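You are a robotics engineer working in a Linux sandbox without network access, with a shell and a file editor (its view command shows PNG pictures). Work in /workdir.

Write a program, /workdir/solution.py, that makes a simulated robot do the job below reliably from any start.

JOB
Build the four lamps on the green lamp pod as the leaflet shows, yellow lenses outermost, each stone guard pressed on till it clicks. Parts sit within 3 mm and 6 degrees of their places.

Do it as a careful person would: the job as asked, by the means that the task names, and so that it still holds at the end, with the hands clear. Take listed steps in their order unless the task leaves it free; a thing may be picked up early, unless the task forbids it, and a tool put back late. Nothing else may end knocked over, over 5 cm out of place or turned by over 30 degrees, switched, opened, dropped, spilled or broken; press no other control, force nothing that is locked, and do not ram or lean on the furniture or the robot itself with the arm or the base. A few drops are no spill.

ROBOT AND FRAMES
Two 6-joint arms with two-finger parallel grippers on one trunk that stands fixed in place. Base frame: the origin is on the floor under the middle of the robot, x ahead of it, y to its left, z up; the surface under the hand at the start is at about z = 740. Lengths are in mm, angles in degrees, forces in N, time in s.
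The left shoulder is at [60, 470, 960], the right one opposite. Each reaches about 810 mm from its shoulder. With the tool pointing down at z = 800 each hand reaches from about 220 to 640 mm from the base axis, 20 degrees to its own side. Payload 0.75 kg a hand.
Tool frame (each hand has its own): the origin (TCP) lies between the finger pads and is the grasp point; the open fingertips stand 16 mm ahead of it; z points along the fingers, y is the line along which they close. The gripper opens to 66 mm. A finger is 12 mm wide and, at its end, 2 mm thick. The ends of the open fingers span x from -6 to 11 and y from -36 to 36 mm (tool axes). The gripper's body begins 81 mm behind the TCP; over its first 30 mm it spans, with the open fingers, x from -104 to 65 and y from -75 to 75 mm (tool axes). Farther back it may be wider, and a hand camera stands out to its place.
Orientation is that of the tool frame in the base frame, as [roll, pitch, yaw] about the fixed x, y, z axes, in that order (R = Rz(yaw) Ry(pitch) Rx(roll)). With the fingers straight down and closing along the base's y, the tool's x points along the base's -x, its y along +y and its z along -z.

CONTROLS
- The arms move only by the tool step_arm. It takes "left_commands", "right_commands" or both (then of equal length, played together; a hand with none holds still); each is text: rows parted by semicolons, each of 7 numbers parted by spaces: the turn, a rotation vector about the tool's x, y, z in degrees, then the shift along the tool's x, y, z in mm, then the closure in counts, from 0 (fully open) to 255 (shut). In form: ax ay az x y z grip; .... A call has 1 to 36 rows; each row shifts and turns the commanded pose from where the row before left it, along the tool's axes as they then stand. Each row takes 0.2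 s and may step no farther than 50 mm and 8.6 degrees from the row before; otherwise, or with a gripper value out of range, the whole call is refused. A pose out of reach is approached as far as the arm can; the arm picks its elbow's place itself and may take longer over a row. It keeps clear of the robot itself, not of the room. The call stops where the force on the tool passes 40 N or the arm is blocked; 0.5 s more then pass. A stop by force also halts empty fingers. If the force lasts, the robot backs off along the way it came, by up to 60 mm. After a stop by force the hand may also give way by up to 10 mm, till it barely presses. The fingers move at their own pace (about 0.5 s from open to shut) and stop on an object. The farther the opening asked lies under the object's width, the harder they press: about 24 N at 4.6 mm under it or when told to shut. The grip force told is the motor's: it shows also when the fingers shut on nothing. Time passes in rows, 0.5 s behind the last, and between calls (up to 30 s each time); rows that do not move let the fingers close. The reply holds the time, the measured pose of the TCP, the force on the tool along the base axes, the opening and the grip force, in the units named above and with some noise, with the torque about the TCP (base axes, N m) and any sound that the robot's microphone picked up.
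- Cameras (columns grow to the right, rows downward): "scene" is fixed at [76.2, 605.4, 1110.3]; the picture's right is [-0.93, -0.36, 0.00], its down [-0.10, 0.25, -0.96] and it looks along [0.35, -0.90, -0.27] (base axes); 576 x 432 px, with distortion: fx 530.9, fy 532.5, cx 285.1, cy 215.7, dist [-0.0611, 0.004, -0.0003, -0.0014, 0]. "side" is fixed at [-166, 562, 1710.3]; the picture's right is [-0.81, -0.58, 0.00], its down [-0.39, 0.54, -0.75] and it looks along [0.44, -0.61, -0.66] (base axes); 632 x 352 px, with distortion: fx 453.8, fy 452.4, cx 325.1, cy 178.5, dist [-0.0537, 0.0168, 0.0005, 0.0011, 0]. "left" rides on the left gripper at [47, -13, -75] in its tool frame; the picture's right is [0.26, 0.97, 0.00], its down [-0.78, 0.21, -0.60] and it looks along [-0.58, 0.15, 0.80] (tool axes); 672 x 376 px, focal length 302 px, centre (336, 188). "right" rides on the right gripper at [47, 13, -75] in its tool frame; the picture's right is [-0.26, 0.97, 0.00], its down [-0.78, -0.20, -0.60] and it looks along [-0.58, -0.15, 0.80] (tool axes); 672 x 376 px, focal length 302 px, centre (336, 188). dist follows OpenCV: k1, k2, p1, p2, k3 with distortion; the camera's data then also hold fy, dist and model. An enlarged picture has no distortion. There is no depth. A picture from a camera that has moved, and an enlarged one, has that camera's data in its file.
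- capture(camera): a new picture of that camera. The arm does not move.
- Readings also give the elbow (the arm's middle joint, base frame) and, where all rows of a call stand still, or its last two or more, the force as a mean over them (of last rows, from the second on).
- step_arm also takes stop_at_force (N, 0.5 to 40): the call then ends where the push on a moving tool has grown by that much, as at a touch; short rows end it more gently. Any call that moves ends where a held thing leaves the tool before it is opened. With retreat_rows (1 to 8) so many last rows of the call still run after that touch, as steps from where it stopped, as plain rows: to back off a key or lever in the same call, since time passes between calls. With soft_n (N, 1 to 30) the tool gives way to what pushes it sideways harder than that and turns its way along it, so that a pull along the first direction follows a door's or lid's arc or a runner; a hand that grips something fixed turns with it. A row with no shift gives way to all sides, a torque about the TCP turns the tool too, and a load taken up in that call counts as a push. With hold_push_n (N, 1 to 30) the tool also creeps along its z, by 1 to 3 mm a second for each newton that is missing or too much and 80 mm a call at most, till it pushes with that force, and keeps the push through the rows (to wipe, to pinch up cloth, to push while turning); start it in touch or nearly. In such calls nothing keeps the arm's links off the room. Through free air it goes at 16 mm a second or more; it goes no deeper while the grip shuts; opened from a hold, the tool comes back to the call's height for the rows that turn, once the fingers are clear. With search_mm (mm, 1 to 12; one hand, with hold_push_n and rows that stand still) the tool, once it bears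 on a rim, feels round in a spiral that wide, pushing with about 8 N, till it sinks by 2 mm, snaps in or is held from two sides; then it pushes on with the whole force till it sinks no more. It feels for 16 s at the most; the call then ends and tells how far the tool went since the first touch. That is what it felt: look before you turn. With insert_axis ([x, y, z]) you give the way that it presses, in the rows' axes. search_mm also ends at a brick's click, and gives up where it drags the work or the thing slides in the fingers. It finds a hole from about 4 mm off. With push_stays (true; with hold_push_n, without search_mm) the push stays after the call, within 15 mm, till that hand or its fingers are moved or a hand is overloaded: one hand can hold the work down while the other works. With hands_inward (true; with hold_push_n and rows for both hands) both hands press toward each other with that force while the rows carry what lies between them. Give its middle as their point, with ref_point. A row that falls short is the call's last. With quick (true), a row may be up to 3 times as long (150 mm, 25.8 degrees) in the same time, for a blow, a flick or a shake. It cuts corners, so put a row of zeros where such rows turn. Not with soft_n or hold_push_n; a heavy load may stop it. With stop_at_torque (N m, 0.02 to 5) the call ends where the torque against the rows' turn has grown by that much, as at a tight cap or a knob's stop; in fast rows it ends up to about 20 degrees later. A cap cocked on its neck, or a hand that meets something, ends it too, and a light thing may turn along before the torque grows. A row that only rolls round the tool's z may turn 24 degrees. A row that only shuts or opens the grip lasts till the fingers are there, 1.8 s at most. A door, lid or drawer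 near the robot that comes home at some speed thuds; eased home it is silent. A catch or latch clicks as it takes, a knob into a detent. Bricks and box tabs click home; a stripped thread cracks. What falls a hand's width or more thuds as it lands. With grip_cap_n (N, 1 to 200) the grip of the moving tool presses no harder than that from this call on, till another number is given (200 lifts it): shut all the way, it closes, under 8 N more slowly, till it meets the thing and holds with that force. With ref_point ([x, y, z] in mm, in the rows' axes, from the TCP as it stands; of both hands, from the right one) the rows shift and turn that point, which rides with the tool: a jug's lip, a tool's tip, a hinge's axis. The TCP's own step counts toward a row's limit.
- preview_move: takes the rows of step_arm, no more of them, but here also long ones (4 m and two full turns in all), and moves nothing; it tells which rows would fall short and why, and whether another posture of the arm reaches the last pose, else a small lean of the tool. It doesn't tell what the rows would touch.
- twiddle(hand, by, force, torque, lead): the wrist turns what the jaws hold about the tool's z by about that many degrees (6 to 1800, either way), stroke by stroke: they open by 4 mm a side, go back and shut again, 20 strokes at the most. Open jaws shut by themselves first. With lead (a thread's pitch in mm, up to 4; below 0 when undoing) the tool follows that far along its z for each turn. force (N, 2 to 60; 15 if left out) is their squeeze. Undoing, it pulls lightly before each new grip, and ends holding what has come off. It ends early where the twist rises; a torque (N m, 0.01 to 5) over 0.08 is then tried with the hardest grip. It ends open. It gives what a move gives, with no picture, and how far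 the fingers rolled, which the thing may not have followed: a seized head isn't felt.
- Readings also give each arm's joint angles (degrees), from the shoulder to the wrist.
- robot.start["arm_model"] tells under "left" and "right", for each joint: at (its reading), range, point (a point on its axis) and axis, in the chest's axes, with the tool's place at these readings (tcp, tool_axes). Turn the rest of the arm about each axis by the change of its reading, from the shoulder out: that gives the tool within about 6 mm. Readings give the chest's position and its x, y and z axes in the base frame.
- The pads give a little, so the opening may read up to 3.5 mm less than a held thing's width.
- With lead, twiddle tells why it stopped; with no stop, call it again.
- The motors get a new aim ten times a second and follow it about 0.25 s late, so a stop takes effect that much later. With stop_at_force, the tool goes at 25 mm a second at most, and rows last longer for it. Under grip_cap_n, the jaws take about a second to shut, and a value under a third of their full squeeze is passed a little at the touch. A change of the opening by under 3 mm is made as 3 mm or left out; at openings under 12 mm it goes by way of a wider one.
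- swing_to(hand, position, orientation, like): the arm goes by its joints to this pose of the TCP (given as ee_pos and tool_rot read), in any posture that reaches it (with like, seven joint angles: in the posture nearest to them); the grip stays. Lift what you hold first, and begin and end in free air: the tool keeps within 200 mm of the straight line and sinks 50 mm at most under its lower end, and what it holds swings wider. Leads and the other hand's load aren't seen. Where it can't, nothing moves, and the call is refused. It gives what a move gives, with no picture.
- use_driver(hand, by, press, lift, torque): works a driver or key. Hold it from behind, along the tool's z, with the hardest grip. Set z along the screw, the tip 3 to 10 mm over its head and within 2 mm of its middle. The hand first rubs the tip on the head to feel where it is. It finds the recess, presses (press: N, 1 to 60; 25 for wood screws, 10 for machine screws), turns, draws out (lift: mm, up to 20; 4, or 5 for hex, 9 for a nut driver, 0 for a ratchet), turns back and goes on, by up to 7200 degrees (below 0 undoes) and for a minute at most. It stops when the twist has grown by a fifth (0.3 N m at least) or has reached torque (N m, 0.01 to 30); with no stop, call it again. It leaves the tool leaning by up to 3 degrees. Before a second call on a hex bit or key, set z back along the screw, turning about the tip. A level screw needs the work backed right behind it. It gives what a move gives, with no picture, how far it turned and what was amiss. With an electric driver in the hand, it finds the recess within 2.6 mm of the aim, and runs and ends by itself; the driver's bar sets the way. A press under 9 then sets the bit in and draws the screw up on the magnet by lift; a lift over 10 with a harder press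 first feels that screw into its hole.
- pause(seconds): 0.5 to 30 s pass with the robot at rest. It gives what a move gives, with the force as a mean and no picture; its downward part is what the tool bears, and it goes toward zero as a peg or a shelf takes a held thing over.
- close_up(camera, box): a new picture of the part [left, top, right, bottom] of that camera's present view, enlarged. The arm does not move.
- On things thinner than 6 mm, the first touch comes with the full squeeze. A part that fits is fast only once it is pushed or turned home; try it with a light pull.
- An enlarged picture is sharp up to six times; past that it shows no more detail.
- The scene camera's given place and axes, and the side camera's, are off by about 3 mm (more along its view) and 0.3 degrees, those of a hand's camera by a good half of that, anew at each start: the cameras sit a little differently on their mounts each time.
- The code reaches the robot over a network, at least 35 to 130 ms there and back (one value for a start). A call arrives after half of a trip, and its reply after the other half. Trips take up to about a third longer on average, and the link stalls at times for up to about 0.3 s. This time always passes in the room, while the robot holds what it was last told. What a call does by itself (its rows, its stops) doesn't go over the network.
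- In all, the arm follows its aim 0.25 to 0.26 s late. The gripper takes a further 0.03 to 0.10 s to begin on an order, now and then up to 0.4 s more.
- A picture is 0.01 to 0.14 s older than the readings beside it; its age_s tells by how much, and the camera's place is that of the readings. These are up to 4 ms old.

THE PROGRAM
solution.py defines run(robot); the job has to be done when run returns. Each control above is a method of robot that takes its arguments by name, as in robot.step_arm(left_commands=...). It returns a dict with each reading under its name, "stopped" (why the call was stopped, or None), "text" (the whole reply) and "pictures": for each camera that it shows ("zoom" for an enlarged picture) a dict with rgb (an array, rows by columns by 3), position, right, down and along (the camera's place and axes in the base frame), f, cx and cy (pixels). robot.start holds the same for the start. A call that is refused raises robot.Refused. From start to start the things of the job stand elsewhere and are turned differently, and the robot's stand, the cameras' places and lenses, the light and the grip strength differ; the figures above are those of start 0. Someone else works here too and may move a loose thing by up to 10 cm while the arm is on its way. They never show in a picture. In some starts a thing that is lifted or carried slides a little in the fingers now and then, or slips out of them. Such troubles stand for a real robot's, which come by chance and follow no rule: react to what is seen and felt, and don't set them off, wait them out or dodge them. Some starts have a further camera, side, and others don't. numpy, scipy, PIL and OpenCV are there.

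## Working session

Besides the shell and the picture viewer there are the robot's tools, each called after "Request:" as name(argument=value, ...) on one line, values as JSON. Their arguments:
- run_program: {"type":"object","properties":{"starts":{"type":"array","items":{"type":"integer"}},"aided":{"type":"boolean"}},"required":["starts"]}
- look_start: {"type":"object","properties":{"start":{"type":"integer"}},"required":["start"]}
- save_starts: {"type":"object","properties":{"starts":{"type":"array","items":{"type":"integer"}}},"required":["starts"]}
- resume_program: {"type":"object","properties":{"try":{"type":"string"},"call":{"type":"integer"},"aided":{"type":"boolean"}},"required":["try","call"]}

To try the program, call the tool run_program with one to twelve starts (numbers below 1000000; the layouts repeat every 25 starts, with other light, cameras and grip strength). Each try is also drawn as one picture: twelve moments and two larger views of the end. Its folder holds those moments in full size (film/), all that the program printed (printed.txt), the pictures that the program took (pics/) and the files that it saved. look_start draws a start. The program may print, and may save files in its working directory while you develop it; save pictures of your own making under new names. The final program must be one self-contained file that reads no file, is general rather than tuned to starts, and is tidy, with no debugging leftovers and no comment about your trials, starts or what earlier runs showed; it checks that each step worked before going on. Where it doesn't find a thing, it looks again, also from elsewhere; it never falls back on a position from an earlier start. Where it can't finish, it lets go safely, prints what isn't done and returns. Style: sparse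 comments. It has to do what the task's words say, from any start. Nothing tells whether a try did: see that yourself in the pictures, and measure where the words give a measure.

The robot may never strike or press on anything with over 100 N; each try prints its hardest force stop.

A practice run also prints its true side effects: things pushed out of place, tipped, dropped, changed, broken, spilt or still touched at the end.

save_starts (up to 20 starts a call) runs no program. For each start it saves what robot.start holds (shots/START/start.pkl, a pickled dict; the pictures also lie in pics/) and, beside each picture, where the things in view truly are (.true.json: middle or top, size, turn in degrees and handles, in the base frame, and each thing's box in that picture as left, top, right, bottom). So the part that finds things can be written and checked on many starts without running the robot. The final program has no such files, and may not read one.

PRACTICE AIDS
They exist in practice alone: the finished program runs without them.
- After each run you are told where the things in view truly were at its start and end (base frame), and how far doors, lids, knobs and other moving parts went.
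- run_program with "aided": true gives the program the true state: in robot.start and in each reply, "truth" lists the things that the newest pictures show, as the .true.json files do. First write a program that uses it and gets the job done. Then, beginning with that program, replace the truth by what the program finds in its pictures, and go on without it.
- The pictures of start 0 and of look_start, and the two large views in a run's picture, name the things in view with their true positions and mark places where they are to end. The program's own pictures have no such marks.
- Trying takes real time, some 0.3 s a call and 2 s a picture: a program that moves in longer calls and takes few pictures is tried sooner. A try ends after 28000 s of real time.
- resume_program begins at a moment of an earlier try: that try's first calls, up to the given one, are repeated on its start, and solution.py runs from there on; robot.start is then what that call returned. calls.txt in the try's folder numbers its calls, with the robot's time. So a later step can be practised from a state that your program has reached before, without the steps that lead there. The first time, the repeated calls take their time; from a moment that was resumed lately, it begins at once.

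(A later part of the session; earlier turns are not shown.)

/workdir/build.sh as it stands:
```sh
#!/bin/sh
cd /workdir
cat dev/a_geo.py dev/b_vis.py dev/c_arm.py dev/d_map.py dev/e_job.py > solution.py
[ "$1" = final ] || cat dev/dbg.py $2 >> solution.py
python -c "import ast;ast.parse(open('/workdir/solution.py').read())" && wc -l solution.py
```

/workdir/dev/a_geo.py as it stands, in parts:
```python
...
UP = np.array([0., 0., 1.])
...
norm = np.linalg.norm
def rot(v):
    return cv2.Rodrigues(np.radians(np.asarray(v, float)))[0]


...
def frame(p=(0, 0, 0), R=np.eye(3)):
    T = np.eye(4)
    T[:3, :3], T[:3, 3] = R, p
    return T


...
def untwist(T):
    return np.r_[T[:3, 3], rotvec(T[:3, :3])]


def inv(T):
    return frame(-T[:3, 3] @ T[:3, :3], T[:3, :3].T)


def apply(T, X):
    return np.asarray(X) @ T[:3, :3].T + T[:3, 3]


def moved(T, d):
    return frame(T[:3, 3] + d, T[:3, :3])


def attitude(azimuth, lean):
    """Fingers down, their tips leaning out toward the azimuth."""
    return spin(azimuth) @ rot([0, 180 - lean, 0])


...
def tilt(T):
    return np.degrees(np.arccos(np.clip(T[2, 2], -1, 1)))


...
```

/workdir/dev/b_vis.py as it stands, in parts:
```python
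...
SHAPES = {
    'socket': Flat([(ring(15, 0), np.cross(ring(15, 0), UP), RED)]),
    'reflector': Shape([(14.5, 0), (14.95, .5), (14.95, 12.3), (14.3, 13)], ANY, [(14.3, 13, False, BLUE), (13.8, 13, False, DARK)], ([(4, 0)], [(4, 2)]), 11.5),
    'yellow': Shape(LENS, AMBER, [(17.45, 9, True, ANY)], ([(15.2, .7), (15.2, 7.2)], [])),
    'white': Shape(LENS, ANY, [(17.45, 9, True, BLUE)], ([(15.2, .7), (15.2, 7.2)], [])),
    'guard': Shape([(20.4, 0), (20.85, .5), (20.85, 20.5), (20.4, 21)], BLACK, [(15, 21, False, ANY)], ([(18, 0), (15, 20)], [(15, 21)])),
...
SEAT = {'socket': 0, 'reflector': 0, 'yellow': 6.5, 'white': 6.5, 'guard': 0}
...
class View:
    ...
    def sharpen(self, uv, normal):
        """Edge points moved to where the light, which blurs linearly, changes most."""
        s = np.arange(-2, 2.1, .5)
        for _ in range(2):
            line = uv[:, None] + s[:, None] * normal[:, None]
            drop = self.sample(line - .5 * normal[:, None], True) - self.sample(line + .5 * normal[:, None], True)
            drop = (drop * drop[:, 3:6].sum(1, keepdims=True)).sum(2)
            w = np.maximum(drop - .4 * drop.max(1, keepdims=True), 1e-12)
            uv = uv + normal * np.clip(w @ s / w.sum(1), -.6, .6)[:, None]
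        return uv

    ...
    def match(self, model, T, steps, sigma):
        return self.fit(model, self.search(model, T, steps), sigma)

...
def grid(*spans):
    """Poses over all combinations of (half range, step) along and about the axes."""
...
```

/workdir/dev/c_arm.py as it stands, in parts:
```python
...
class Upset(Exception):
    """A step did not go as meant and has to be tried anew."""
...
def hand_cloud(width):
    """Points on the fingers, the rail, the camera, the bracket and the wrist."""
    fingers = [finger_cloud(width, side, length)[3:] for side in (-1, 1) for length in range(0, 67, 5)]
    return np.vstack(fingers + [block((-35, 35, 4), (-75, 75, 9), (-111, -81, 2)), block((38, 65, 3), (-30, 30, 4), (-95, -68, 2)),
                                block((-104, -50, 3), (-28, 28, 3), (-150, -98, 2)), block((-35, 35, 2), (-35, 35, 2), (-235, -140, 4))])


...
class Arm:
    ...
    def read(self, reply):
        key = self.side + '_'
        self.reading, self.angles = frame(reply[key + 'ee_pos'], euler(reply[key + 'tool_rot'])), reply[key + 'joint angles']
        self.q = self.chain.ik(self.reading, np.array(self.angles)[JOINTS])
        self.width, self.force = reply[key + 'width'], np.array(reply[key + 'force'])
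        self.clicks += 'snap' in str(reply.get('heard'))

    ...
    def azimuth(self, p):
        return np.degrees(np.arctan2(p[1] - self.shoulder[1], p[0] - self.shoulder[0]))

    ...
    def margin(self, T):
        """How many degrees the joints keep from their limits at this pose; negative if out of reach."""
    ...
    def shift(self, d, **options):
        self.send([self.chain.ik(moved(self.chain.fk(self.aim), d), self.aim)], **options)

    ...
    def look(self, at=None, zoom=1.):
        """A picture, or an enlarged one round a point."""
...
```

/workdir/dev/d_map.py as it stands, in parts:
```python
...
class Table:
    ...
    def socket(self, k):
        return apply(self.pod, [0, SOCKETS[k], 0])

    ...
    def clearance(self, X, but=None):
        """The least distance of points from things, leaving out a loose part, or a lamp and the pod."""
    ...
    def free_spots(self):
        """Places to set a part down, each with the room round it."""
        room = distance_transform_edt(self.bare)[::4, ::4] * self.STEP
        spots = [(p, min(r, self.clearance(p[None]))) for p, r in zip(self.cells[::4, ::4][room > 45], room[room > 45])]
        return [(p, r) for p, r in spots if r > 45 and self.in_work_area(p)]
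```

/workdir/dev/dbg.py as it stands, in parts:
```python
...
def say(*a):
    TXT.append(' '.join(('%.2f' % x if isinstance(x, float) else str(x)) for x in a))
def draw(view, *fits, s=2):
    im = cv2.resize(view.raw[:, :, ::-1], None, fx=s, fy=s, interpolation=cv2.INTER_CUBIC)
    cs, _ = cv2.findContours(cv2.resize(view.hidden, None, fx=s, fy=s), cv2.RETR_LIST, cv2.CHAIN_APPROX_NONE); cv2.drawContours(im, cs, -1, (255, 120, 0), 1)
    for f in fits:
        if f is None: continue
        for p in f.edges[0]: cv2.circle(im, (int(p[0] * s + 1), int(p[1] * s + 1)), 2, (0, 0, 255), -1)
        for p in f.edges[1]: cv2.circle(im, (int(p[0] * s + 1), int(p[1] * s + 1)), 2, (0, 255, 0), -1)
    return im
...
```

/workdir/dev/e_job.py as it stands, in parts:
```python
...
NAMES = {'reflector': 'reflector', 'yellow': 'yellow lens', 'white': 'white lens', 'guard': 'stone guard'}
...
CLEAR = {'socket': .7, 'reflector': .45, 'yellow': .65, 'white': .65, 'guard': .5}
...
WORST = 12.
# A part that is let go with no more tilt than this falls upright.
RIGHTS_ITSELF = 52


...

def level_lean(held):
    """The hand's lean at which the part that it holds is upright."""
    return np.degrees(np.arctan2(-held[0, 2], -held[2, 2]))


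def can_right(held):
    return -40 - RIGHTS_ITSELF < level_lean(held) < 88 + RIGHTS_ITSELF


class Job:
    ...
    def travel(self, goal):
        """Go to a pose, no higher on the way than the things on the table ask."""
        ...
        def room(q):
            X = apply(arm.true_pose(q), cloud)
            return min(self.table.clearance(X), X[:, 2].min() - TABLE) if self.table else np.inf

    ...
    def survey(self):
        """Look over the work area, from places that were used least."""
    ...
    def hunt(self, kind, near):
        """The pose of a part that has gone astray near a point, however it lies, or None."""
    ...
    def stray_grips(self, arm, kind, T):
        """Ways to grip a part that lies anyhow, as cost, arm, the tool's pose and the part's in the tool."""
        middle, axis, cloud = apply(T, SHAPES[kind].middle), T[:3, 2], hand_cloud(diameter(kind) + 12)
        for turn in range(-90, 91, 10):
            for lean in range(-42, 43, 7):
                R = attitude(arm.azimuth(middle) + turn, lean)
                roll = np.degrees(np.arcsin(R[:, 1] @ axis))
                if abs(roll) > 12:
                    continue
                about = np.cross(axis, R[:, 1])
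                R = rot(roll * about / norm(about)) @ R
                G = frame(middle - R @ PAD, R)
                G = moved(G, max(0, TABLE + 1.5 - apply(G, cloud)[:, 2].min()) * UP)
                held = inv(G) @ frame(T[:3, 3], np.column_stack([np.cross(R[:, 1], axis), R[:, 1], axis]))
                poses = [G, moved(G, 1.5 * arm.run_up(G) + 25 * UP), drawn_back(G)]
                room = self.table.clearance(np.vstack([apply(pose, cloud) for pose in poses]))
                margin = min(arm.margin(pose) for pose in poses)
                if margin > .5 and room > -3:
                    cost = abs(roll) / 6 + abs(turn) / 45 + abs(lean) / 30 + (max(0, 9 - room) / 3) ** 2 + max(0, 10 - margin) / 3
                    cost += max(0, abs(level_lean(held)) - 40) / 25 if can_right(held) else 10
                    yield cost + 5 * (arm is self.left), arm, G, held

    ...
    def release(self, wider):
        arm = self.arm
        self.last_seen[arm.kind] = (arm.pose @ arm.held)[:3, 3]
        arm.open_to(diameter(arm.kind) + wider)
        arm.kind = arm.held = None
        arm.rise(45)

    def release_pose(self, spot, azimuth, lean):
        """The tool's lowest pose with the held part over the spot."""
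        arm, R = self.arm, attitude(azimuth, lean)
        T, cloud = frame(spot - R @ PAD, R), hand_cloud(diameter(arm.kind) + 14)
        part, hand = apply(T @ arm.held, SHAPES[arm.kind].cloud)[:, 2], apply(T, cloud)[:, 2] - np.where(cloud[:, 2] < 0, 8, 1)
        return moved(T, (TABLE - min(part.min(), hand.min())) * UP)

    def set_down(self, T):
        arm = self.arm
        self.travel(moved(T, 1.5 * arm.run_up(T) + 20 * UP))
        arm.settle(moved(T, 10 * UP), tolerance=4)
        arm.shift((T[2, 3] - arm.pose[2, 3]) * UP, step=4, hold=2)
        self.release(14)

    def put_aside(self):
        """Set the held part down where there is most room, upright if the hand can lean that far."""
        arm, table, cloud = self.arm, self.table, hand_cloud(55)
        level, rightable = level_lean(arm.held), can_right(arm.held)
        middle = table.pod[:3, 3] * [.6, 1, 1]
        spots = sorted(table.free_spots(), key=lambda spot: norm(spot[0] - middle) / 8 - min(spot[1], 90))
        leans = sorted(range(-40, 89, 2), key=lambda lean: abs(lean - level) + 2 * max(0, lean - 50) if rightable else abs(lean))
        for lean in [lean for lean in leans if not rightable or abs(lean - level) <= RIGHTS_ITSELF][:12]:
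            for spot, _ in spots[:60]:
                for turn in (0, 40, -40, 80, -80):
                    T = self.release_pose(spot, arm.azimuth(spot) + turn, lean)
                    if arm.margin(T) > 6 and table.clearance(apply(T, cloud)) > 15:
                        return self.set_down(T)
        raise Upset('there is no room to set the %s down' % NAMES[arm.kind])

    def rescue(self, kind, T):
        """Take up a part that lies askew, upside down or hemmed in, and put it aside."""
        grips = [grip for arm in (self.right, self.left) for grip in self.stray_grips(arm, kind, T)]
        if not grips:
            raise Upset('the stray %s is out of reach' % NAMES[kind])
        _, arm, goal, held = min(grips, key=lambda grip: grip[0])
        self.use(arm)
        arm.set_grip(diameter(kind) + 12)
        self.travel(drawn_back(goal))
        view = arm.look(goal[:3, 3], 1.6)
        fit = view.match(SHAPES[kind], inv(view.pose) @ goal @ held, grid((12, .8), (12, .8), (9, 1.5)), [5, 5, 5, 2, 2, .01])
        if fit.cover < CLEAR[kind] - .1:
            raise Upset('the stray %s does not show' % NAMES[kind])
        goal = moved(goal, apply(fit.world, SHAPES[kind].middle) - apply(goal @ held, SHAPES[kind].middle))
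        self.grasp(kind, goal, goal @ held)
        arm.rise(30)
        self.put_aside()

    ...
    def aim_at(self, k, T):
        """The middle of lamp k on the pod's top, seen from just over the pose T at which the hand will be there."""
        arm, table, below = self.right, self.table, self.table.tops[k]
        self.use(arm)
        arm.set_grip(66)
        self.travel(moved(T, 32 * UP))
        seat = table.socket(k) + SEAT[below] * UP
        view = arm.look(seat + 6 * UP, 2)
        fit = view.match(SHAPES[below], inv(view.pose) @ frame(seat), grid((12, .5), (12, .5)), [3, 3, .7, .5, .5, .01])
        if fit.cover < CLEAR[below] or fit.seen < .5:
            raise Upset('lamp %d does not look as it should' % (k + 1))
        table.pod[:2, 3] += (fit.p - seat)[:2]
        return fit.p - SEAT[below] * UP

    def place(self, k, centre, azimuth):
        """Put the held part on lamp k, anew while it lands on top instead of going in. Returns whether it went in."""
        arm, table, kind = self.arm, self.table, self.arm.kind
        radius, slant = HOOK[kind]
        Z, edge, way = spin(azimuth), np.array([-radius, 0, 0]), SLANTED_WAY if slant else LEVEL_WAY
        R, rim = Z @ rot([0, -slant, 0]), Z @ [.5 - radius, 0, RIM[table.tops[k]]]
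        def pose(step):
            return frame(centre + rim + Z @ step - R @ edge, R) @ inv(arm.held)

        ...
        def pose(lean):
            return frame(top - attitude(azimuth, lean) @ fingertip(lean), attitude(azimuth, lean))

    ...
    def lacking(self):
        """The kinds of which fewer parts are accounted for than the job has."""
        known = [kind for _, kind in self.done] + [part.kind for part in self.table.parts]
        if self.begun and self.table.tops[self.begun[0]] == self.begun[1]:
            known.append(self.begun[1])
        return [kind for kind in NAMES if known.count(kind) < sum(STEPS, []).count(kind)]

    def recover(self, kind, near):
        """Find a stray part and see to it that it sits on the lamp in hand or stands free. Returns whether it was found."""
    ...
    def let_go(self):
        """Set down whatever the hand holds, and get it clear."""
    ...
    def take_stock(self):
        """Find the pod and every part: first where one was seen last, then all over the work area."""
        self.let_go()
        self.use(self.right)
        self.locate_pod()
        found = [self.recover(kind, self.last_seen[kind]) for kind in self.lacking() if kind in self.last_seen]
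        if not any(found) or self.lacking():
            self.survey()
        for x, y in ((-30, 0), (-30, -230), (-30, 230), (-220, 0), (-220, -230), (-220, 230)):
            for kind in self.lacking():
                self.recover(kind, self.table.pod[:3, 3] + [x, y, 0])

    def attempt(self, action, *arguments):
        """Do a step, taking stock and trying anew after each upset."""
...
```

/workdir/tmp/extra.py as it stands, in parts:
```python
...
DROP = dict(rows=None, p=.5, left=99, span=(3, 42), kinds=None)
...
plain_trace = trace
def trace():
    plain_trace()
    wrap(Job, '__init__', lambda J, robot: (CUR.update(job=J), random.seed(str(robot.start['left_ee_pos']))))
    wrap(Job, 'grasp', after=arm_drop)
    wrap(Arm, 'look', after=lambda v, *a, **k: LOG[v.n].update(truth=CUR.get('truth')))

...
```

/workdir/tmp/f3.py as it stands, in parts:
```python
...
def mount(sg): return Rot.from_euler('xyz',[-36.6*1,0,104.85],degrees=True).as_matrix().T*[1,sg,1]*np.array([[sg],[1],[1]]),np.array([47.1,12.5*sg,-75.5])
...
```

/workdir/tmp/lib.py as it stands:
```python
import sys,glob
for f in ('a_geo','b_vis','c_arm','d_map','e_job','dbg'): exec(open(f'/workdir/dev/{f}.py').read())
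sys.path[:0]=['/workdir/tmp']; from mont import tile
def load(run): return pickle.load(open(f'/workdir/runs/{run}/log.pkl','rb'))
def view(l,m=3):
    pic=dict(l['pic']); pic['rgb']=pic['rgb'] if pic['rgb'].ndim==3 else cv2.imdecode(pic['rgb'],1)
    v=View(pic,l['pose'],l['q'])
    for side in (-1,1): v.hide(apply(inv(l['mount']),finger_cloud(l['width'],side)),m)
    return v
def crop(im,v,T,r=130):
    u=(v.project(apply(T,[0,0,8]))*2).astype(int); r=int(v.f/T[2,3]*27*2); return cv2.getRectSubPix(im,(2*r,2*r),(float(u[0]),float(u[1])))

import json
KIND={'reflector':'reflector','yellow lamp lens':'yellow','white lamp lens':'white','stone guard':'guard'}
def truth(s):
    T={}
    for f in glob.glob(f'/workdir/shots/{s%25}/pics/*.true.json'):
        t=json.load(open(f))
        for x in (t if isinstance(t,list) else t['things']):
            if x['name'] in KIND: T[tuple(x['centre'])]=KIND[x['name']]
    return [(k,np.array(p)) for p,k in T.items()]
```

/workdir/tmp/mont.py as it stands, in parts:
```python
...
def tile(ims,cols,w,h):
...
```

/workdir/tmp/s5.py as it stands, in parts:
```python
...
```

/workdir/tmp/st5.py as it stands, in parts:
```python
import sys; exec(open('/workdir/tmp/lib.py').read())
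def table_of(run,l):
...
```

View /workdir/tmp/a.png

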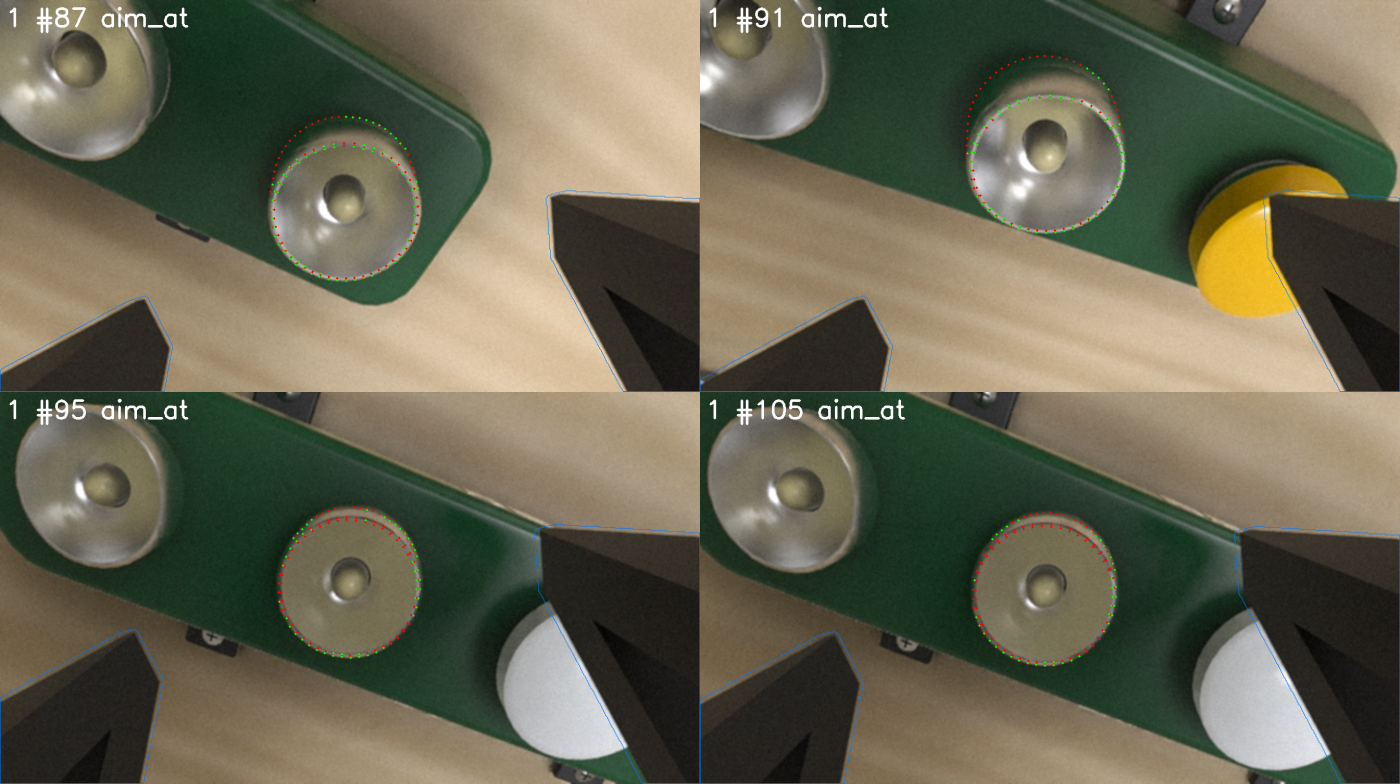

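```bash
cd /workdir && cat > tmp/cov.py <<'E'
import sys,glob,re,collections,numpy as np
D=collections.defaultdict(list)
for r in sys.argv[1:]:
  for d in glob.glob(f'/workdir/runs/{r}_start*/log.txt'):
    last=None
    for l in open(d):
        m=re.match(r'\s+#(\d+) (\w+) (\w+ )?\[.*cov (\S+) (\S+)',l)
        if m:
            key=(m[2],(m[3] or 'pod').strip())
            if m[2]=='check' and last==m[1]: continue
            last=m[1]; D[key].append((float(m[4]),d.split('/')[-2],m[1]))
for k in sorted(D):
    v=sorted(D[k]); c=np.array([x[0] for x in v])
    print(k,len(v),'med %.2f'%np.median(c),'low',[(x[0],x[1][1:3]+x[1][9:]+'#'+x[2]) for x in v[:5]])
E
python tmp/cov.py 023 024 025 026 027 028 | cut -c1-220
```

```text
('aim_at', 'reflector') 120 med 0.67 low [(0.08, '240#73'), (0.29, '261#65'), (0.3, '240#72'), (0.31, '281#136'), (0.32, '240#101')]
('aim_at', 'socket') 126 med 1.00 low [(0.42, '269#121'), (0.52, '261#77'), (0.56, '261#63'), (0.97, '240#22'), (0.97, '240#26')]
('aim_at', 'white') 32 med 0.98 low [(0.85, '2418#56'), (0.87, '243#86'), (0.9, '2411#69'), (0.91, '2412#96'), (0.92, '243#82')]
('aim_at', 'yellow') 32 med 0.98 low [(0.87, '2412#77'), (0.87, '2418#60'), (0.95, '2418#48'), (0.95, '289#117'), (0.96, '2412#100')]
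('check', 'guard') 12 med 0.62 low [(0.5, '289#116'), (0.52, '2813#128'), (0.54, '289#112'), (0.58, '2813#136'), (0.61, '2810#302')]
('check', 'reflector') 17 med 0.75 low [(0.59, '281#52'), (0.59, '289#57'), (0.63, '2813#93'), (0.64, '281#56'), (0.69, '2710#22')]
('check', 'white') 7 med 1.00 low [(0.99, '281#94'), (0.99, '2813#106'), (1.0, '2810#83'), (1.0, '2810#87'), (1.0, '2813#102')]
('check', 'yellow') 8 med 0.98 low [(0.07, '2810#95'), (0.97, '281#90'), (0.98, '2813#98'), (0.98, '289#75'), (0.99, '2810#79')]
('inspect', 'guard') 98 med 0.57 low [(0.23, '2412#75'), (0.26, '2412#75'), (0.31, '255#66'), (0.31, '255#70'), (0.34, '257#87')]
('inspect', 'reflector') 168 med 0.72 low [(0.12, '2516#68'), (0.21, '247#96'), (0.23, '247#112'), (0.23, '247#97'), (0.26, '247#113')]
('inspect', 'socket') 2 med 0.19 low [(0.19, '269#95'), (0.19, '269#96')]
('inspect', 'white') 68 med 0.99 low [(0.16, '240#114'), (0.17, '240#68'), (0.17, '240#85'), (0.17, '247#67'), (0.19, '240#99')]
('inspect', 'yellow') 75 med 0.99 low [(0.09, '247#108'), (0.18, '247#125'), (0.22, '247#108'), (0.22, '247#113'), (0.22, '247#125')]
('pick', 'guard') 77 med 0.88 low [(0.0, '2412#80'), (0.66, '2418#59'), (0.71, '261#73'), (0.72, '251#59'), (0.74, '2418#51')]
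('pick', 'reflector') 124 med 0.86 low [(0.0, '240#13'), (0.0, '2516#17'), (0.17, '2710#150'), (0.18, '2710#343'), (0.21, '2710#245')]
('pick', 'white') 54 med 1.00 low [(0.94, '240#69'), (0.98, '2418#34'), (0.98, '243#62'), (0.98, '243#66'), (0.98, '243#68')]
('pick', 'yellow') 58 med 0.97 low [(0.85, '281#88'), (0.86, '2613#77'), (0.88, '2513#52'), (0.91, '2418#42'), (0.93, '2514#54')]
('place', 'pod') 165 med 0.83 low [(0.17, '2810#93'), (0.37, '2810#94'), (0.44, '2514#37'), (0.45, '2810#301'), (0.49, '261#74')]
('rescue', 'reflector') 12 med 0.61 low [(0.12, '2710#180'), (0.14, '2710#36'), (0.47, '289#43'), (0.51, '289#23'), (0.52, '279#23')]
('rescue', 'yellow') 30 med 0.95 low [(0.88, '281#80'), (0.93, '2810#174'), (0.93, '2810#239'), (0.94, '2810#160'), (0.94, '2810#181')]
('see_held', 'guard') 35 med 0.80 low [(0.61, '243#83'), (0.62, '2418#53'), (0.63, '2418#57'), (0.65, '2418#49'), (0.65, '2418#61')]
('see_held', 'reflector') 67 med 0.70 low [(0.48, '240#46'), (0.56, '247#28'), (0.59, '2416#22'), (0.59, '2418#18'), (0.59, '247#20')]
('see_held', 'white') 38 med 0.83 low [(0.55, '247#43'), (0.58, '247#44'), (0.61, '240#103'), (0.62, '240#88'), (0.63, '240#102')]
('see_held', 'yellow') 31 med 0.86 low [(0.4, '247#131'), (0.51, '247#114'), (0.53, '247#128'), (0.54, '247#127'), (0.58, '247#95')]
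('see_pod', 'pod') 445 med 0.88 low [(0.31, '2516#52'), (0.32, '241#55'), (0.32, '241#57'), (0.32, '2416#48'), (0.33, '241#31')]
('spot_pod', 'pod') 56 med 0.96 low [(0.75, '2412#0'), (0.87, '2411#30'), (0.88, '240#35'), (0.88, '240#37'), (0.89, '2516#53')]
```

```bash
cd /workdir && cat > tmp/am.py <<'E'
exec(open('/workdir/tmp/lib.py').read())
import types
rows=[]
for d in sorted(glob.glob('/workdir/runs/02[4-8]_start*/log.pkl')):
    run=d.split('/')[-2]; L=load(run); seen=0
    for n,l in enumerate(L):
        if l['tag']=='aim_at' and l['fits'] and l['fits'][0]['name']==['reflector']:
            f=l['fits'][0]; eye=l['pose'][:3,3]-f['world'][:3,3]
            rows.append((f['cover'],np.degrees(np.arccos(eye[2]/norm(eye))),run,n,l))
rows.sort(key=lambda r:r[0])
print([(round(r[0],2),int(r[1]),r[2][1:3]+r[2][9:]) for r in rows[:45]])
print('by angle',[(a,round(np.median([r[0] for r in rows if a<=r[1]<a+5] or [0]),2),len([r for r in rows if a<=r[1]<a+5])) for a in range(0,60,5)])
pickle.dump([r for r in rows],open('/workdir/tmp/aims.pkl','wb'))
ims=[];used={}
for c,a,run,n,l in rows:
    if used.get(run,0)>=2: continue
    used[run]=used.get(run,0)+1
    v=view(l); im=crop(draw(v,types.SimpleNamespace(**l['fits'][0])),v,inv(v.pose)@l['fits'][0]['world']); im=cv2.resize(im,(300,300)); cv2.putText(im,'%s#%d %.2f %d'%(run[1:3]+run[9:],n,c,a),(5,20),0,.6,(255,255,255),2); ims.append(im)
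    if len(ims)==15: break
cv2.imwrite('/workdir/tmp/a.png',tile(ims,5,300,300))
E
python tmp/am.py; sed -n '/PUT yellow 0/,/RESCUE/p' runs/028_start10/log.txt | head -60
```

```text
[(np.float64(0.29), 28, '261'), (np.float64(0.31), 14, '281'), (np.float64(0.33), 12, '281'), (np.float64(0.33), 14, '281'), (np.float64(0.34), 14, '281'), (np.float64(0.34), 15, '281'), (np.float64(0.34), 11, '281'), (np.float64(0.36), 12, '281'), (np.float64(0.38), 28, '261'), (np.float64(0.39), 30, '2610'), (np.float64(0.39), 30, '2613'), (np.float64(0.39), 28, '2610'), (np.float64(0.42), 11, '281'), (np.float64(0.47), 19, '261'), (np.float64(0.48), 14, '251'), (np.float64(0.48), 29, '269'), (np.float64(0.5), 17, '2516'), (np.float64(0.51), 29, '2613'), (np.float64(0.51), 19, '281'), (np.float64(0.53), 27, '269'), (np.float64(0.55), 20, '251'), (np.float64(0.55), 19, '251'), (np.float64(0.57), 28, '2613'), (np.float64(0.59), 35, '289'), (np.float64(0.59), 23, '281'), (np.float64(0.61), 34, '269'), (np.float64(0.62), 29, '2513'), (np.float64(0.63), 29, '281'), (np.float64(0.67), 33, '2613'), (np.float64(0.67), 30, '2516'), (np.float64(0.68), 29, '259'), (np.float64(0.68), 30, '2613'), (np.float64(0.69), 26, '2514'), (np.float64(0.69), 28, '2610'), (np.float64(0.7), 30, '2510'), (np.float64(0.7), 30, '2810'), (np.float64(0.7), 30, '2513'), (np.float64(0.7), 35, '255'), (np.float64(0.7), 33, '2613'), (np.float64(0.7), 27, '2613'), (np.float64(0.71), 30, '2810'), (np.float64(0.72), 33, '269'), (np.float64(0.72), 31, '261'), (np.float64(0.72), 31, '2613'), (np.float64(0.72), 31, '2613')]
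by angle [(0, np.float64(0.0), 0), (5, np.float64(0.0), 0), (10, np.float64(0.34), 8), (15, np.float64(0.5), 5), (20, np.float64(0.57), 2), (25, np.float64(0.68), 19), (30, np.float64(0.74), 47), (35, np.float64(0.73), 5), (40, np.float64(0.0), 0), (45, np.float64(0.0), 0), (50, np.float64(0.0), 0), (55, np.float64(0.0), 0)]
PUT yellow 0 call 337 pod [ 522.6 -143.5    1.6] t 465
   #88 aim_at reflector [ 525.2 -224.4  759.9] tilt 0.4 cov 0.74 1.00
  pick right yellow [ 304.1 -354.9  739.7] turn 0 lean 4
   #89 pick yellow [ 305.6 -350.2  746.3] tilt 0.2 cov 0.97 1.00
   grasp at [ 307.6 -349.3  764. ] turn -1 lean 4
   grasped 33.60 [-2.4 -0.  -0.2  0.2  0.4  0. ] level 4
  place turn 0 [ 525.2 -224.4  759.9] pod [ 522.9 -143.5]
       place [-13.5  -2.8  23.5] [-8.2 -1.4  1.9] 33.60 0
   held moved [ 0.1  0.1 -0.7  0.  -0.1  0. ] #90 [ 67.  64.  64. 100. 100. 100.  52.  42.  31.]
   #90 place [ 523.6 -143.8  760.2] tilt 0.1 cov 0.96 0.07
       place [-7.7 -0.5 21.4] [-10.   -1.3   2.2] 33.60 0
       place [-1.3 -0.5 18. ] [-10.6  -1.1   5.2] 33.60 0
       place [ 3.1 -0.6 17.9] [-9.5 -1.3 10.3] 33.60 0
       lower [ 5.7 -0.6 17.7] [-1.4 -1.8 10.1] 33.60 0
       lower [ 6.3 -0.6 16.4] [-0.7 -0.2 12.9] 33.60 0
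       lower [ 6.5 -0.4 16.3] [-6.4 -0.5 11.3] 33.60 0
       lower [ 6.8 -0.4 16. ] [-1.  -0.4 13.5] 33.60 0
       place [ 3.3  0.3 26.5] [-0.6  0.3 -5.3] 33.60 0
       place [-12.8  -2.3  25.1] [-8.7 -0.9  1.9] 33.60 0
   held moved [-0.6 -0.   0.2  0.   8.6  0. ] #91 [32. 32. 25. 95. 97. 97. 97. 49. 32.]
       place [-10.4  -3.   27.6] [-7.4 -1.2  3.2] 33.60 0
   held moved [-0.1  0.   0.1  0.   0.1  0. ] #92 [29. 28. 97. 97. 95. 95. 50. 43. 34.]
   #92 place [ 527.8 -139.3  759.9] tilt 0.3 cov 1.00 0.14
       place [-8.9 -3.2 21. ] [-8.2 -1.2  1.9] 33.60 0
       place [-3.3 -1.3 17.6] [-9.9 -1.9  6.1] 33.60 0
       place [ 1.6 -1.3 17.5] [-10.3  -2.2  10.5] 33.60 0
       lower [ 5.3 -0.6 17.6] [-10.6  -1.7  13.2] 33.60 0
       lower [ 5.7 -0.6 17.6] [-3.3 -1.1 15. ] 33.60 0
       place [ 5.1  0.8 30. ] [ 2.9  0.1 -5. ] 33.60 0
       place [-11.2  -3.1  25. ] [-7.9 -0.9  2.9] 33.60 0
   held moved [-0.1 -0.   0.1 -0.   0.2 -0. ] #93 [30. 23. 97. 95. 95. 95. 48. 41. 32.]
   #93 place [ 527.8 -141.9  760.2] tilt 0.4 cov 0.17 0.18
       place [-5.5 -0.9 21.7] [-7.2 -1.6  3.1] 33.60 0
       place [-3.5 -0.7 15.3] [-9.4 -0.   4. ] 33.60 0
       place [ 3.5 -0.8 15.1] [-9.9 -0.5  5.9] 33.60 0
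       lower [ 5.9 -0.8 15.1] [-9.9 -1.2  9.8] 33.60 0
       lower [ 6.5 -0.8 15.1] [-5.9 -0.4 12.4] 33.60 0
       place [ 7.   0.5 30. ] [ 3.1  0.6 -5. ] 33.60 0
       place [-11.5  -3.7  25.4] [-8.3 -1.3  2.1] 33.60 0
   held moved [ 0.1 -0.  -0.1 -0.  -0.2  0. ] #94 [32. 28. 94. 94. 94. 97. 43. 39. 34.]
   #94 place [ 529.4 -142.5  760.1] tilt 0.1 cov 0.37 0.15
       place [-6.5 -0.8 21.9] [-9.2 -0.7  1.8] 33.60 0
       place [-4.8  0.8 14.6] [-7.7 -1.1  3. ] 33.60 0
       place [ 2.4  1.1 13.6] [-10.3  -0.7   4.3] 33.60 0
       lower [ 3.5  1.3 13.7] [-9.3 -1.2  6.1] 33.60 0
       lower [ 4.2  1.4 13.5] [-8.6 -0.6 10.4] 33.60 0
   #95 check yellow [ 522.8 -215.9  766.5] tilt 0.1 cov 0.07 1.00
   #95 check yellow [ 523.4 -215.5  767.5] tilt 21.9 cov 0.11 1.00
UPSET the yellow lens does not sit right call 392
   #96 see_pod [ 537.7 -126.8  758.5] tilt 1.6 cov 0.83 0.80
  HUNT yellow [ 534.  -220.   773.4] #97 call 394
   examined #100 3 [ 508. -226.  750.] -> OK [ 503.4 -229.4  746.7] tilt 180 cover 0.98 merit 2.11 true
  hunted (array([ 503.4, -229.4,  752.7]), 'tilt 180')
  RESCUE yellow call 406
PUT yellow 0 call 1078 pod [ 537.5 -126.7   11.4] t 1845
   #282 aim_at reflector [ 554.5 -206.3  759.6] tilt 0.4 cov 0.74 1.00
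  pick right yellow [ 371.  -117.2  740. ] turn 0 lean 4
   #283 pick yellow [ 370.9 -117.5  739.9] tilt 0.1 cov 0.97 1.00
   grasp at [ 372.4 -115.9  757.6] turn 0 lean 4
   grasped 33.80 [-1.4 -0.  -1.1 -0.  -0.3 -0.1] level 4
```

View /workdir/tmp/a.png

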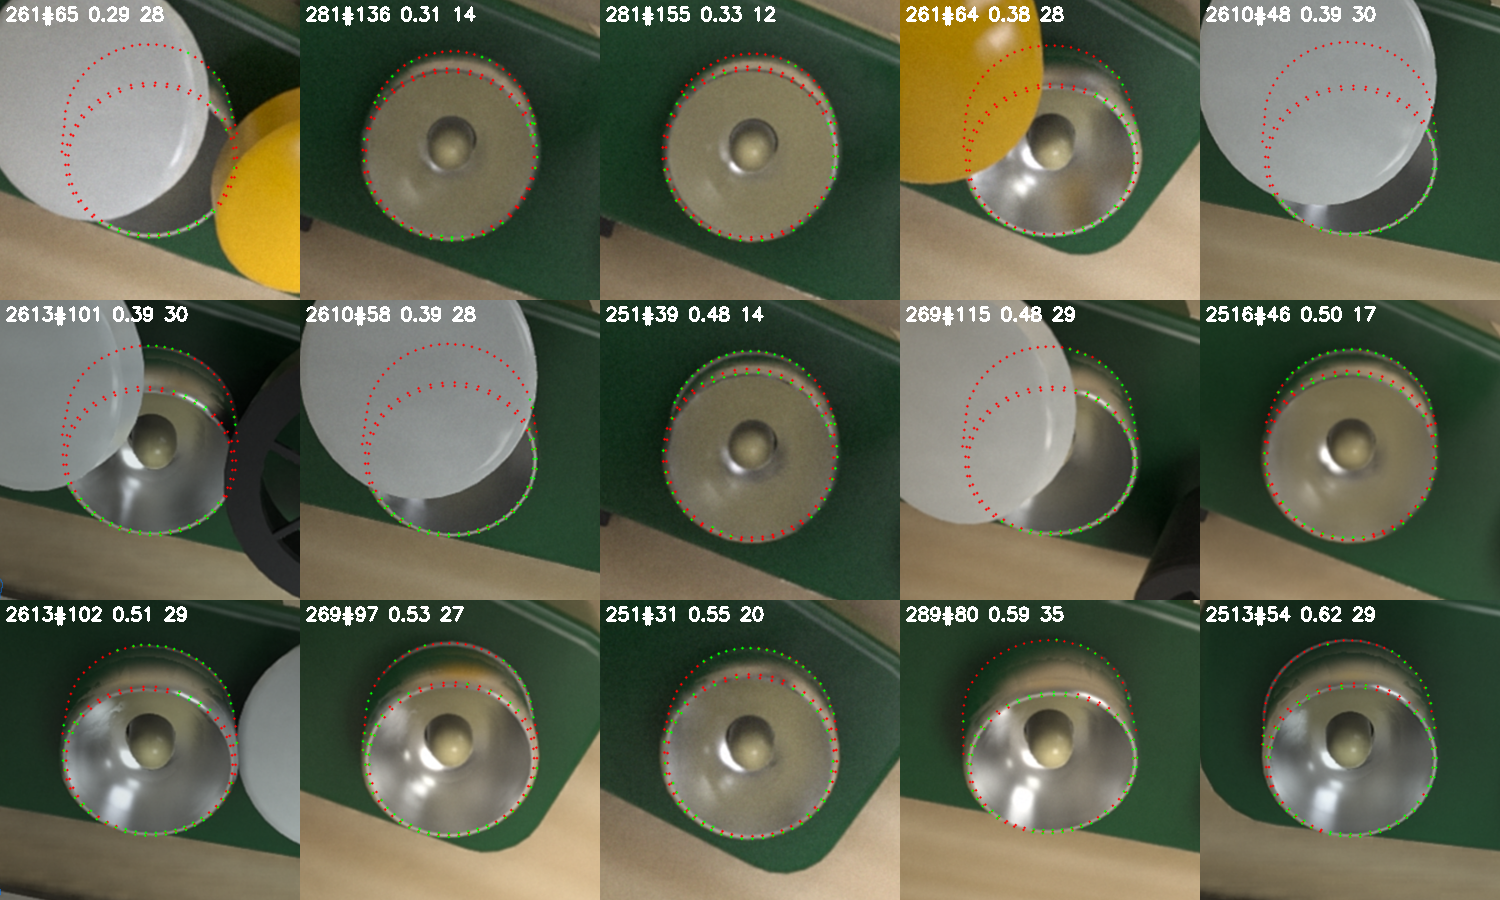

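```bash
cd /workdir && grep -n -A6 "call 248" runs/028_start10/log.txt | cut -c1-170 | head -12; python tmp/rs.py 028 13 | grep -v "^    #" | cut -c1-170 | tail -n +3 | head -30; python tmp/s5.py 028_start10 66-70
```

```text
136:UPSET the right arm stopped: injected drop in set_down/travel call 248
137-   #66 see_pod [ 521.6 -148.7  760.3] tilt 1.8 cov 0.88 0.83
138-  HUNT yellow [ 330.1 -438.8  832.7] #67 call 252
139-  hunted None
140- survey w(514,-367) g(478,-479) w(438,-122) g(408,-331) y(367,-141) y(304,-354) g(302,-159) g(449,7)
141-PUT yellow 3 call 270 pod [ 521.6 -148.7    1.6] t 371
142-   #76 aim_at reflector [520.7 -67.2 758.5] tilt 0.6 cov 0.84 1.00
    examined #21 3 [ 566 -107 762 ] -> OK [ 563 -102 764] tilt 0 cover 0.77 merit 2.58 true [ 558 -102 767] 0
    grasp at [ 563 -102 777] turn 0 lean 14
    grasped 28.40 [-2 0 -3 -0 0 -0 ] level 15
    set_down [340 -40 761] turn 0 lean 14 tilt 1
    examined #28 3 [340 -40 754 ] -> OK [338 -42 748] tilt 1 cover 0.78 merit 2.50 true [333 -41 746] 0
reflector 2 : injected drop in place/travel call 119
    examined #41 3 [ 486 -115 758 ] -> OK [ 485 -111 754] tilt 90 cover 0.70 merit 1.58 true [ 480 -111 755] 90
    grasp at [ 487 -115 765] turn 70 lean 42
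    grasped 28.60 [-1 0 -0 0 -0 -0] level -48
    set_down [353 -54 755] turn 79 lean -40 tilt 8
reflector 2 : injected drop in set_down/travel call 147
    examined #49 3 [332 -75 758 ] -> OK [331 -75 746 ] tilt 178 cover 0.82 merit 2.40 true [325 -74 746] 180
    grasp at [338 -78 754] turn -79 lean -42
    grasped 28.60 [ 0 -0 1 0 -0 -0] level 136
    set_down [347 -68 805] turn 81 lean 84 tilt 52
    examined #56 3 [ 395 -116 758 ] -> OK [ 399 -117 745] tilt 178 cover 0.83 merit 2.43 true [ 393 -116 746] 180
    grasp at [ 393 -108 755] turn 79 lean -42
    grasped 28.60 [ 0 0 -0 0 0 0] level 139
    set_down [328 -68 810] turn 81 lean 88 tilt 51
    examined #63 3 [ 363 -105 758 ] -> OK [ 367 -107 746] tilt 178 cover 0.84 merit 2.47 true [ 362 -106 746] 180
    grasp at [362 -98 755 ] turn 69 lean -42
    grasped 29.00 [1 0 0 0 0 0] level 140
    set_down [328 -68 810] turn 81 lean 88 tilt 52
    examined #70 3 [340 -73 754 ] -> OK [338 -76 748] tilt 1 cover 0.83 merit 2.57 true [333 -76 746] 0
reflector 2 : injected drop in place/travel call 257
    examined #79 3 [ 445 -103 758 ] -> OK [446 -96 747] tilt 0 cover 0.76 merit 2.47 true [441 -96 746] 0
```

View /workdir/tmp/a.png

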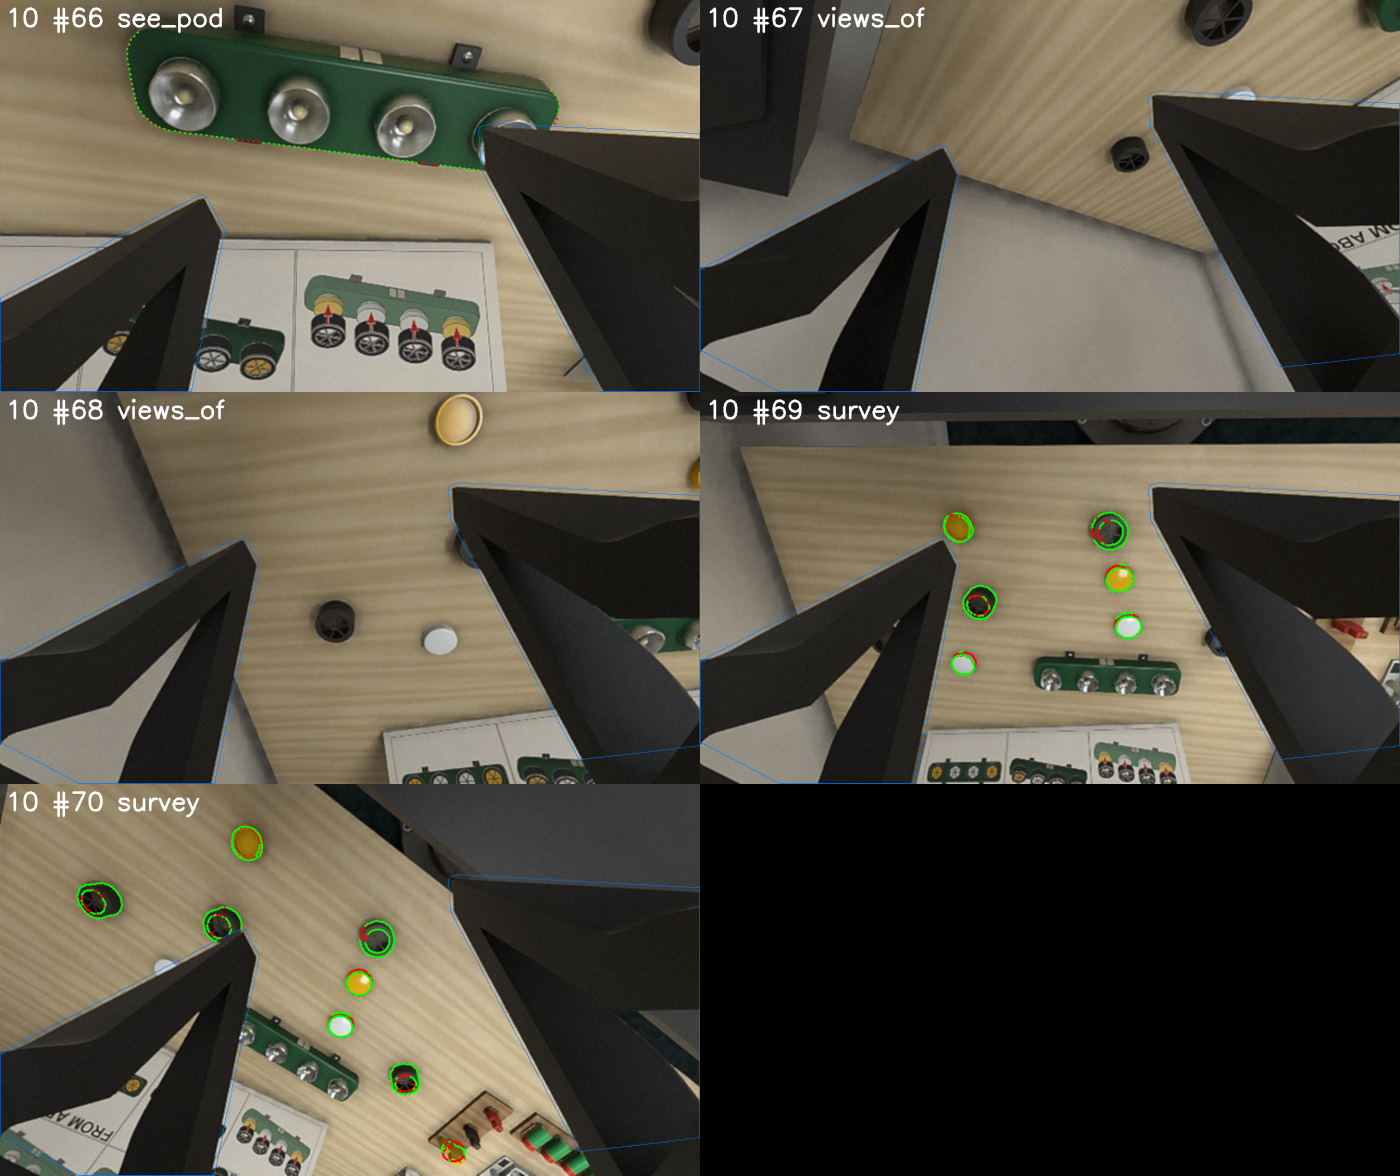

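```bash
cd /workdir && python - <<'E'
p='dev/e_job.py'; s=open(p).read()
s=s.replace('''# A part that is let go with no more tilt than this falls upright.
RIGHTS_ITSELF = 52
''','''RELEASE_LEANS = range(-40, 53, 2)
''')
s=s.replace('''def level_lean(held):
    """The hand's lean at which the part that it holds is upright."""
    return np.degrees(np.arctan2(-held[0, 2], -held[2, 2]))


def can_right(held):
    return -40 - RIGHTS_ITSELF < level_lean(held) < 88 + RIGHTS_ITSELF
''','''def landing(held, lean):
    """The cost of letting go with this lean. A part is best set upright, else on its side, to be turned on from there."""
    slope = tilt(attitude(0, lean) @ held[:3, :3])
    return slope / 20 if slope < 45 else 3 + abs(slope - 87) / 2 if slope < 95 else 10 + (180 - slope) / 30
''')
s=s.replace('''                    cost += max(0, abs(level_lean(held)) - 40) / 25 if can_right(held) else 10
''','''                    cost += min(landing(held, lean) for lean in RELEASE_LEANS)
''')
a=s.index('    def put_aside'); b=s.index('    def rescue')
s=s[:a]+'''    def put_aside(self):
        """Set the held part down where there is most room."""
        arm, table, cloud = self.arm, self.table, hand_cloud(55)
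        middle = table.pod[:3, 3] * [.6, 1, 1]
        spots = sorted(table.free_spots(), key=lambda spot: norm(spot[0] - middle) / 8 - min(spot[1], 90))
        for lean in sorted(RELEASE_LEANS, key=lambda lean: landing(arm.held, lean)):
            for spot, _ in spots[:60]:
                for turn in (0, 40, -40, 80, -80):
                    T = self.release_pose(spot, arm.azimuth(spot) + turn, lean)
                    if arm.margin(T) > 6 and table.clearance(apply(T, cloud)) > 15:
                        return self.set_down(T)
        raise Upset('there is no room to set the %s down' % NAMES[arm.kind])

'''+s[b:]
s=s.replace('''        arm.shift((T[2, 3] - arm.pose[2, 3]) * UP, step=4, hold=2)
        self.release(14)''','''        for _ in range(2):
            arm.shift((T[2, 3] - 1 - arm.pose[2, 3]) * UP, step=4, hold=2)
        self.release(14)''')
s=s.replace('''        self.travel(moved(T, 32 * UP))
        seat = table.socket(k) + SEAT[below] * UP
        view = arm.look(seat + 6 * UP, 2)
        fit = view.match(SHAPES[below], inv(view.pose) @ frame(seat), grid((12, .5), (12, .5)), [3, 3, .7, .5, .5, .01])
        if fit.cover < CLEAR[below] or fit.seen < .5:
            raise Upset('lamp %d does not look as it should' % (k + 1))
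        table.pod[:2, 3] += (fit.p - seat)[:2]
        return fit.p - SEAT[below] * UP
''','''        seat = table.socket(k) + SEAT[below] * UP
        eye = apply(moved(T, 32 * UP), arm.mount[:3, 3]) - seat
        # Seen along its axis, a reflector shows no rim.
        back = max(0, .52 * eye[2] / norm(eye[:2]) - 1) * (below == 'reflector')
        for more in (0, .3):
            self.travel(moved(T, 32 * UP + (back + more) * eye * [1, 1, 0]))
            view = arm.look(seat + 6 * UP, 2)
            fit = view.match(SHAPES[below], inv(view.pose) @ frame(seat), grid((12, .5), (12, .5)), [3, 3, .7, .5, .5, .01])
            if fit.cover > CLEAR[below] and fit.seen > .5:
                table.pod[:2, 3] += (fit.p - seat)[:2]
                return fit.p - SEAT[below] * UP
        raise Upset('lamp %d does not look as it should' % (k + 1))
''')
s=s.replace('''        if not any(found) or self.lacking():
            self.survey()
''','''        if not any(found) or self.lacking():
            known = [part.p for part in self.table.parts]
            self.survey()
            for part in [part for part in self.table.parts if all(norm(part.p - p) > 15 for p in known)]:
                self.table.parts.remove(part)
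                self.recover(part.kind, part.p)
''')
open(p,'w').write(s)
p='dev/dbg.py'; s=open(p).read()
s=s.replace("def trace():","def level_lean(held): return np.degrees(np.arctan2(-held[0, 2], -held[2, 2]))\ndef trace():",1)
open(p,'w').write(s)
E
cat > dev/x4.py <<'E'

DROP.update(p=0)
def flip_test(J):
    J.attempt(J.use, J.right); J.attempt(J.survey)
    order = ['yellow', 'guard', 'white', 'reflector']
    for kind in order:
        sh = SHAPES[kind]; say('PUT', kind, 0, 'call', N[0], 'pod', untwist(J.table.pod)[[0, 1, 5]])
        try:
            part = min([p for p in J.table.parts if p.kind == kind], key=lambda p: norm(p.p[:2] - [370, -200]))
            J.table.parts.remove(part); near = part.p
            # turn it upside down by the same means
            global landing
            real = landing
            landing = lambda held, lean: real(held @ frame(R=rot([180, 0, 0])), lean)
            try:
                for _ in range(4):
                    T = J.hunt(kind, near)
                    if T is None or tilt(T) > 170: break
                    J.rescue(kind, T); near = J.last_seen[kind]
            finally: landing = real
            say('UPSET (none) now righting')
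            J.recover(kind, near)
        except Upset: J.let_go()
Job.build = flip_test
E
cat dev/inject.py dev/x4.py > tmp/extra.py && ./build.sh x tmp/extra.py
```

```text
1605 solution.py
```

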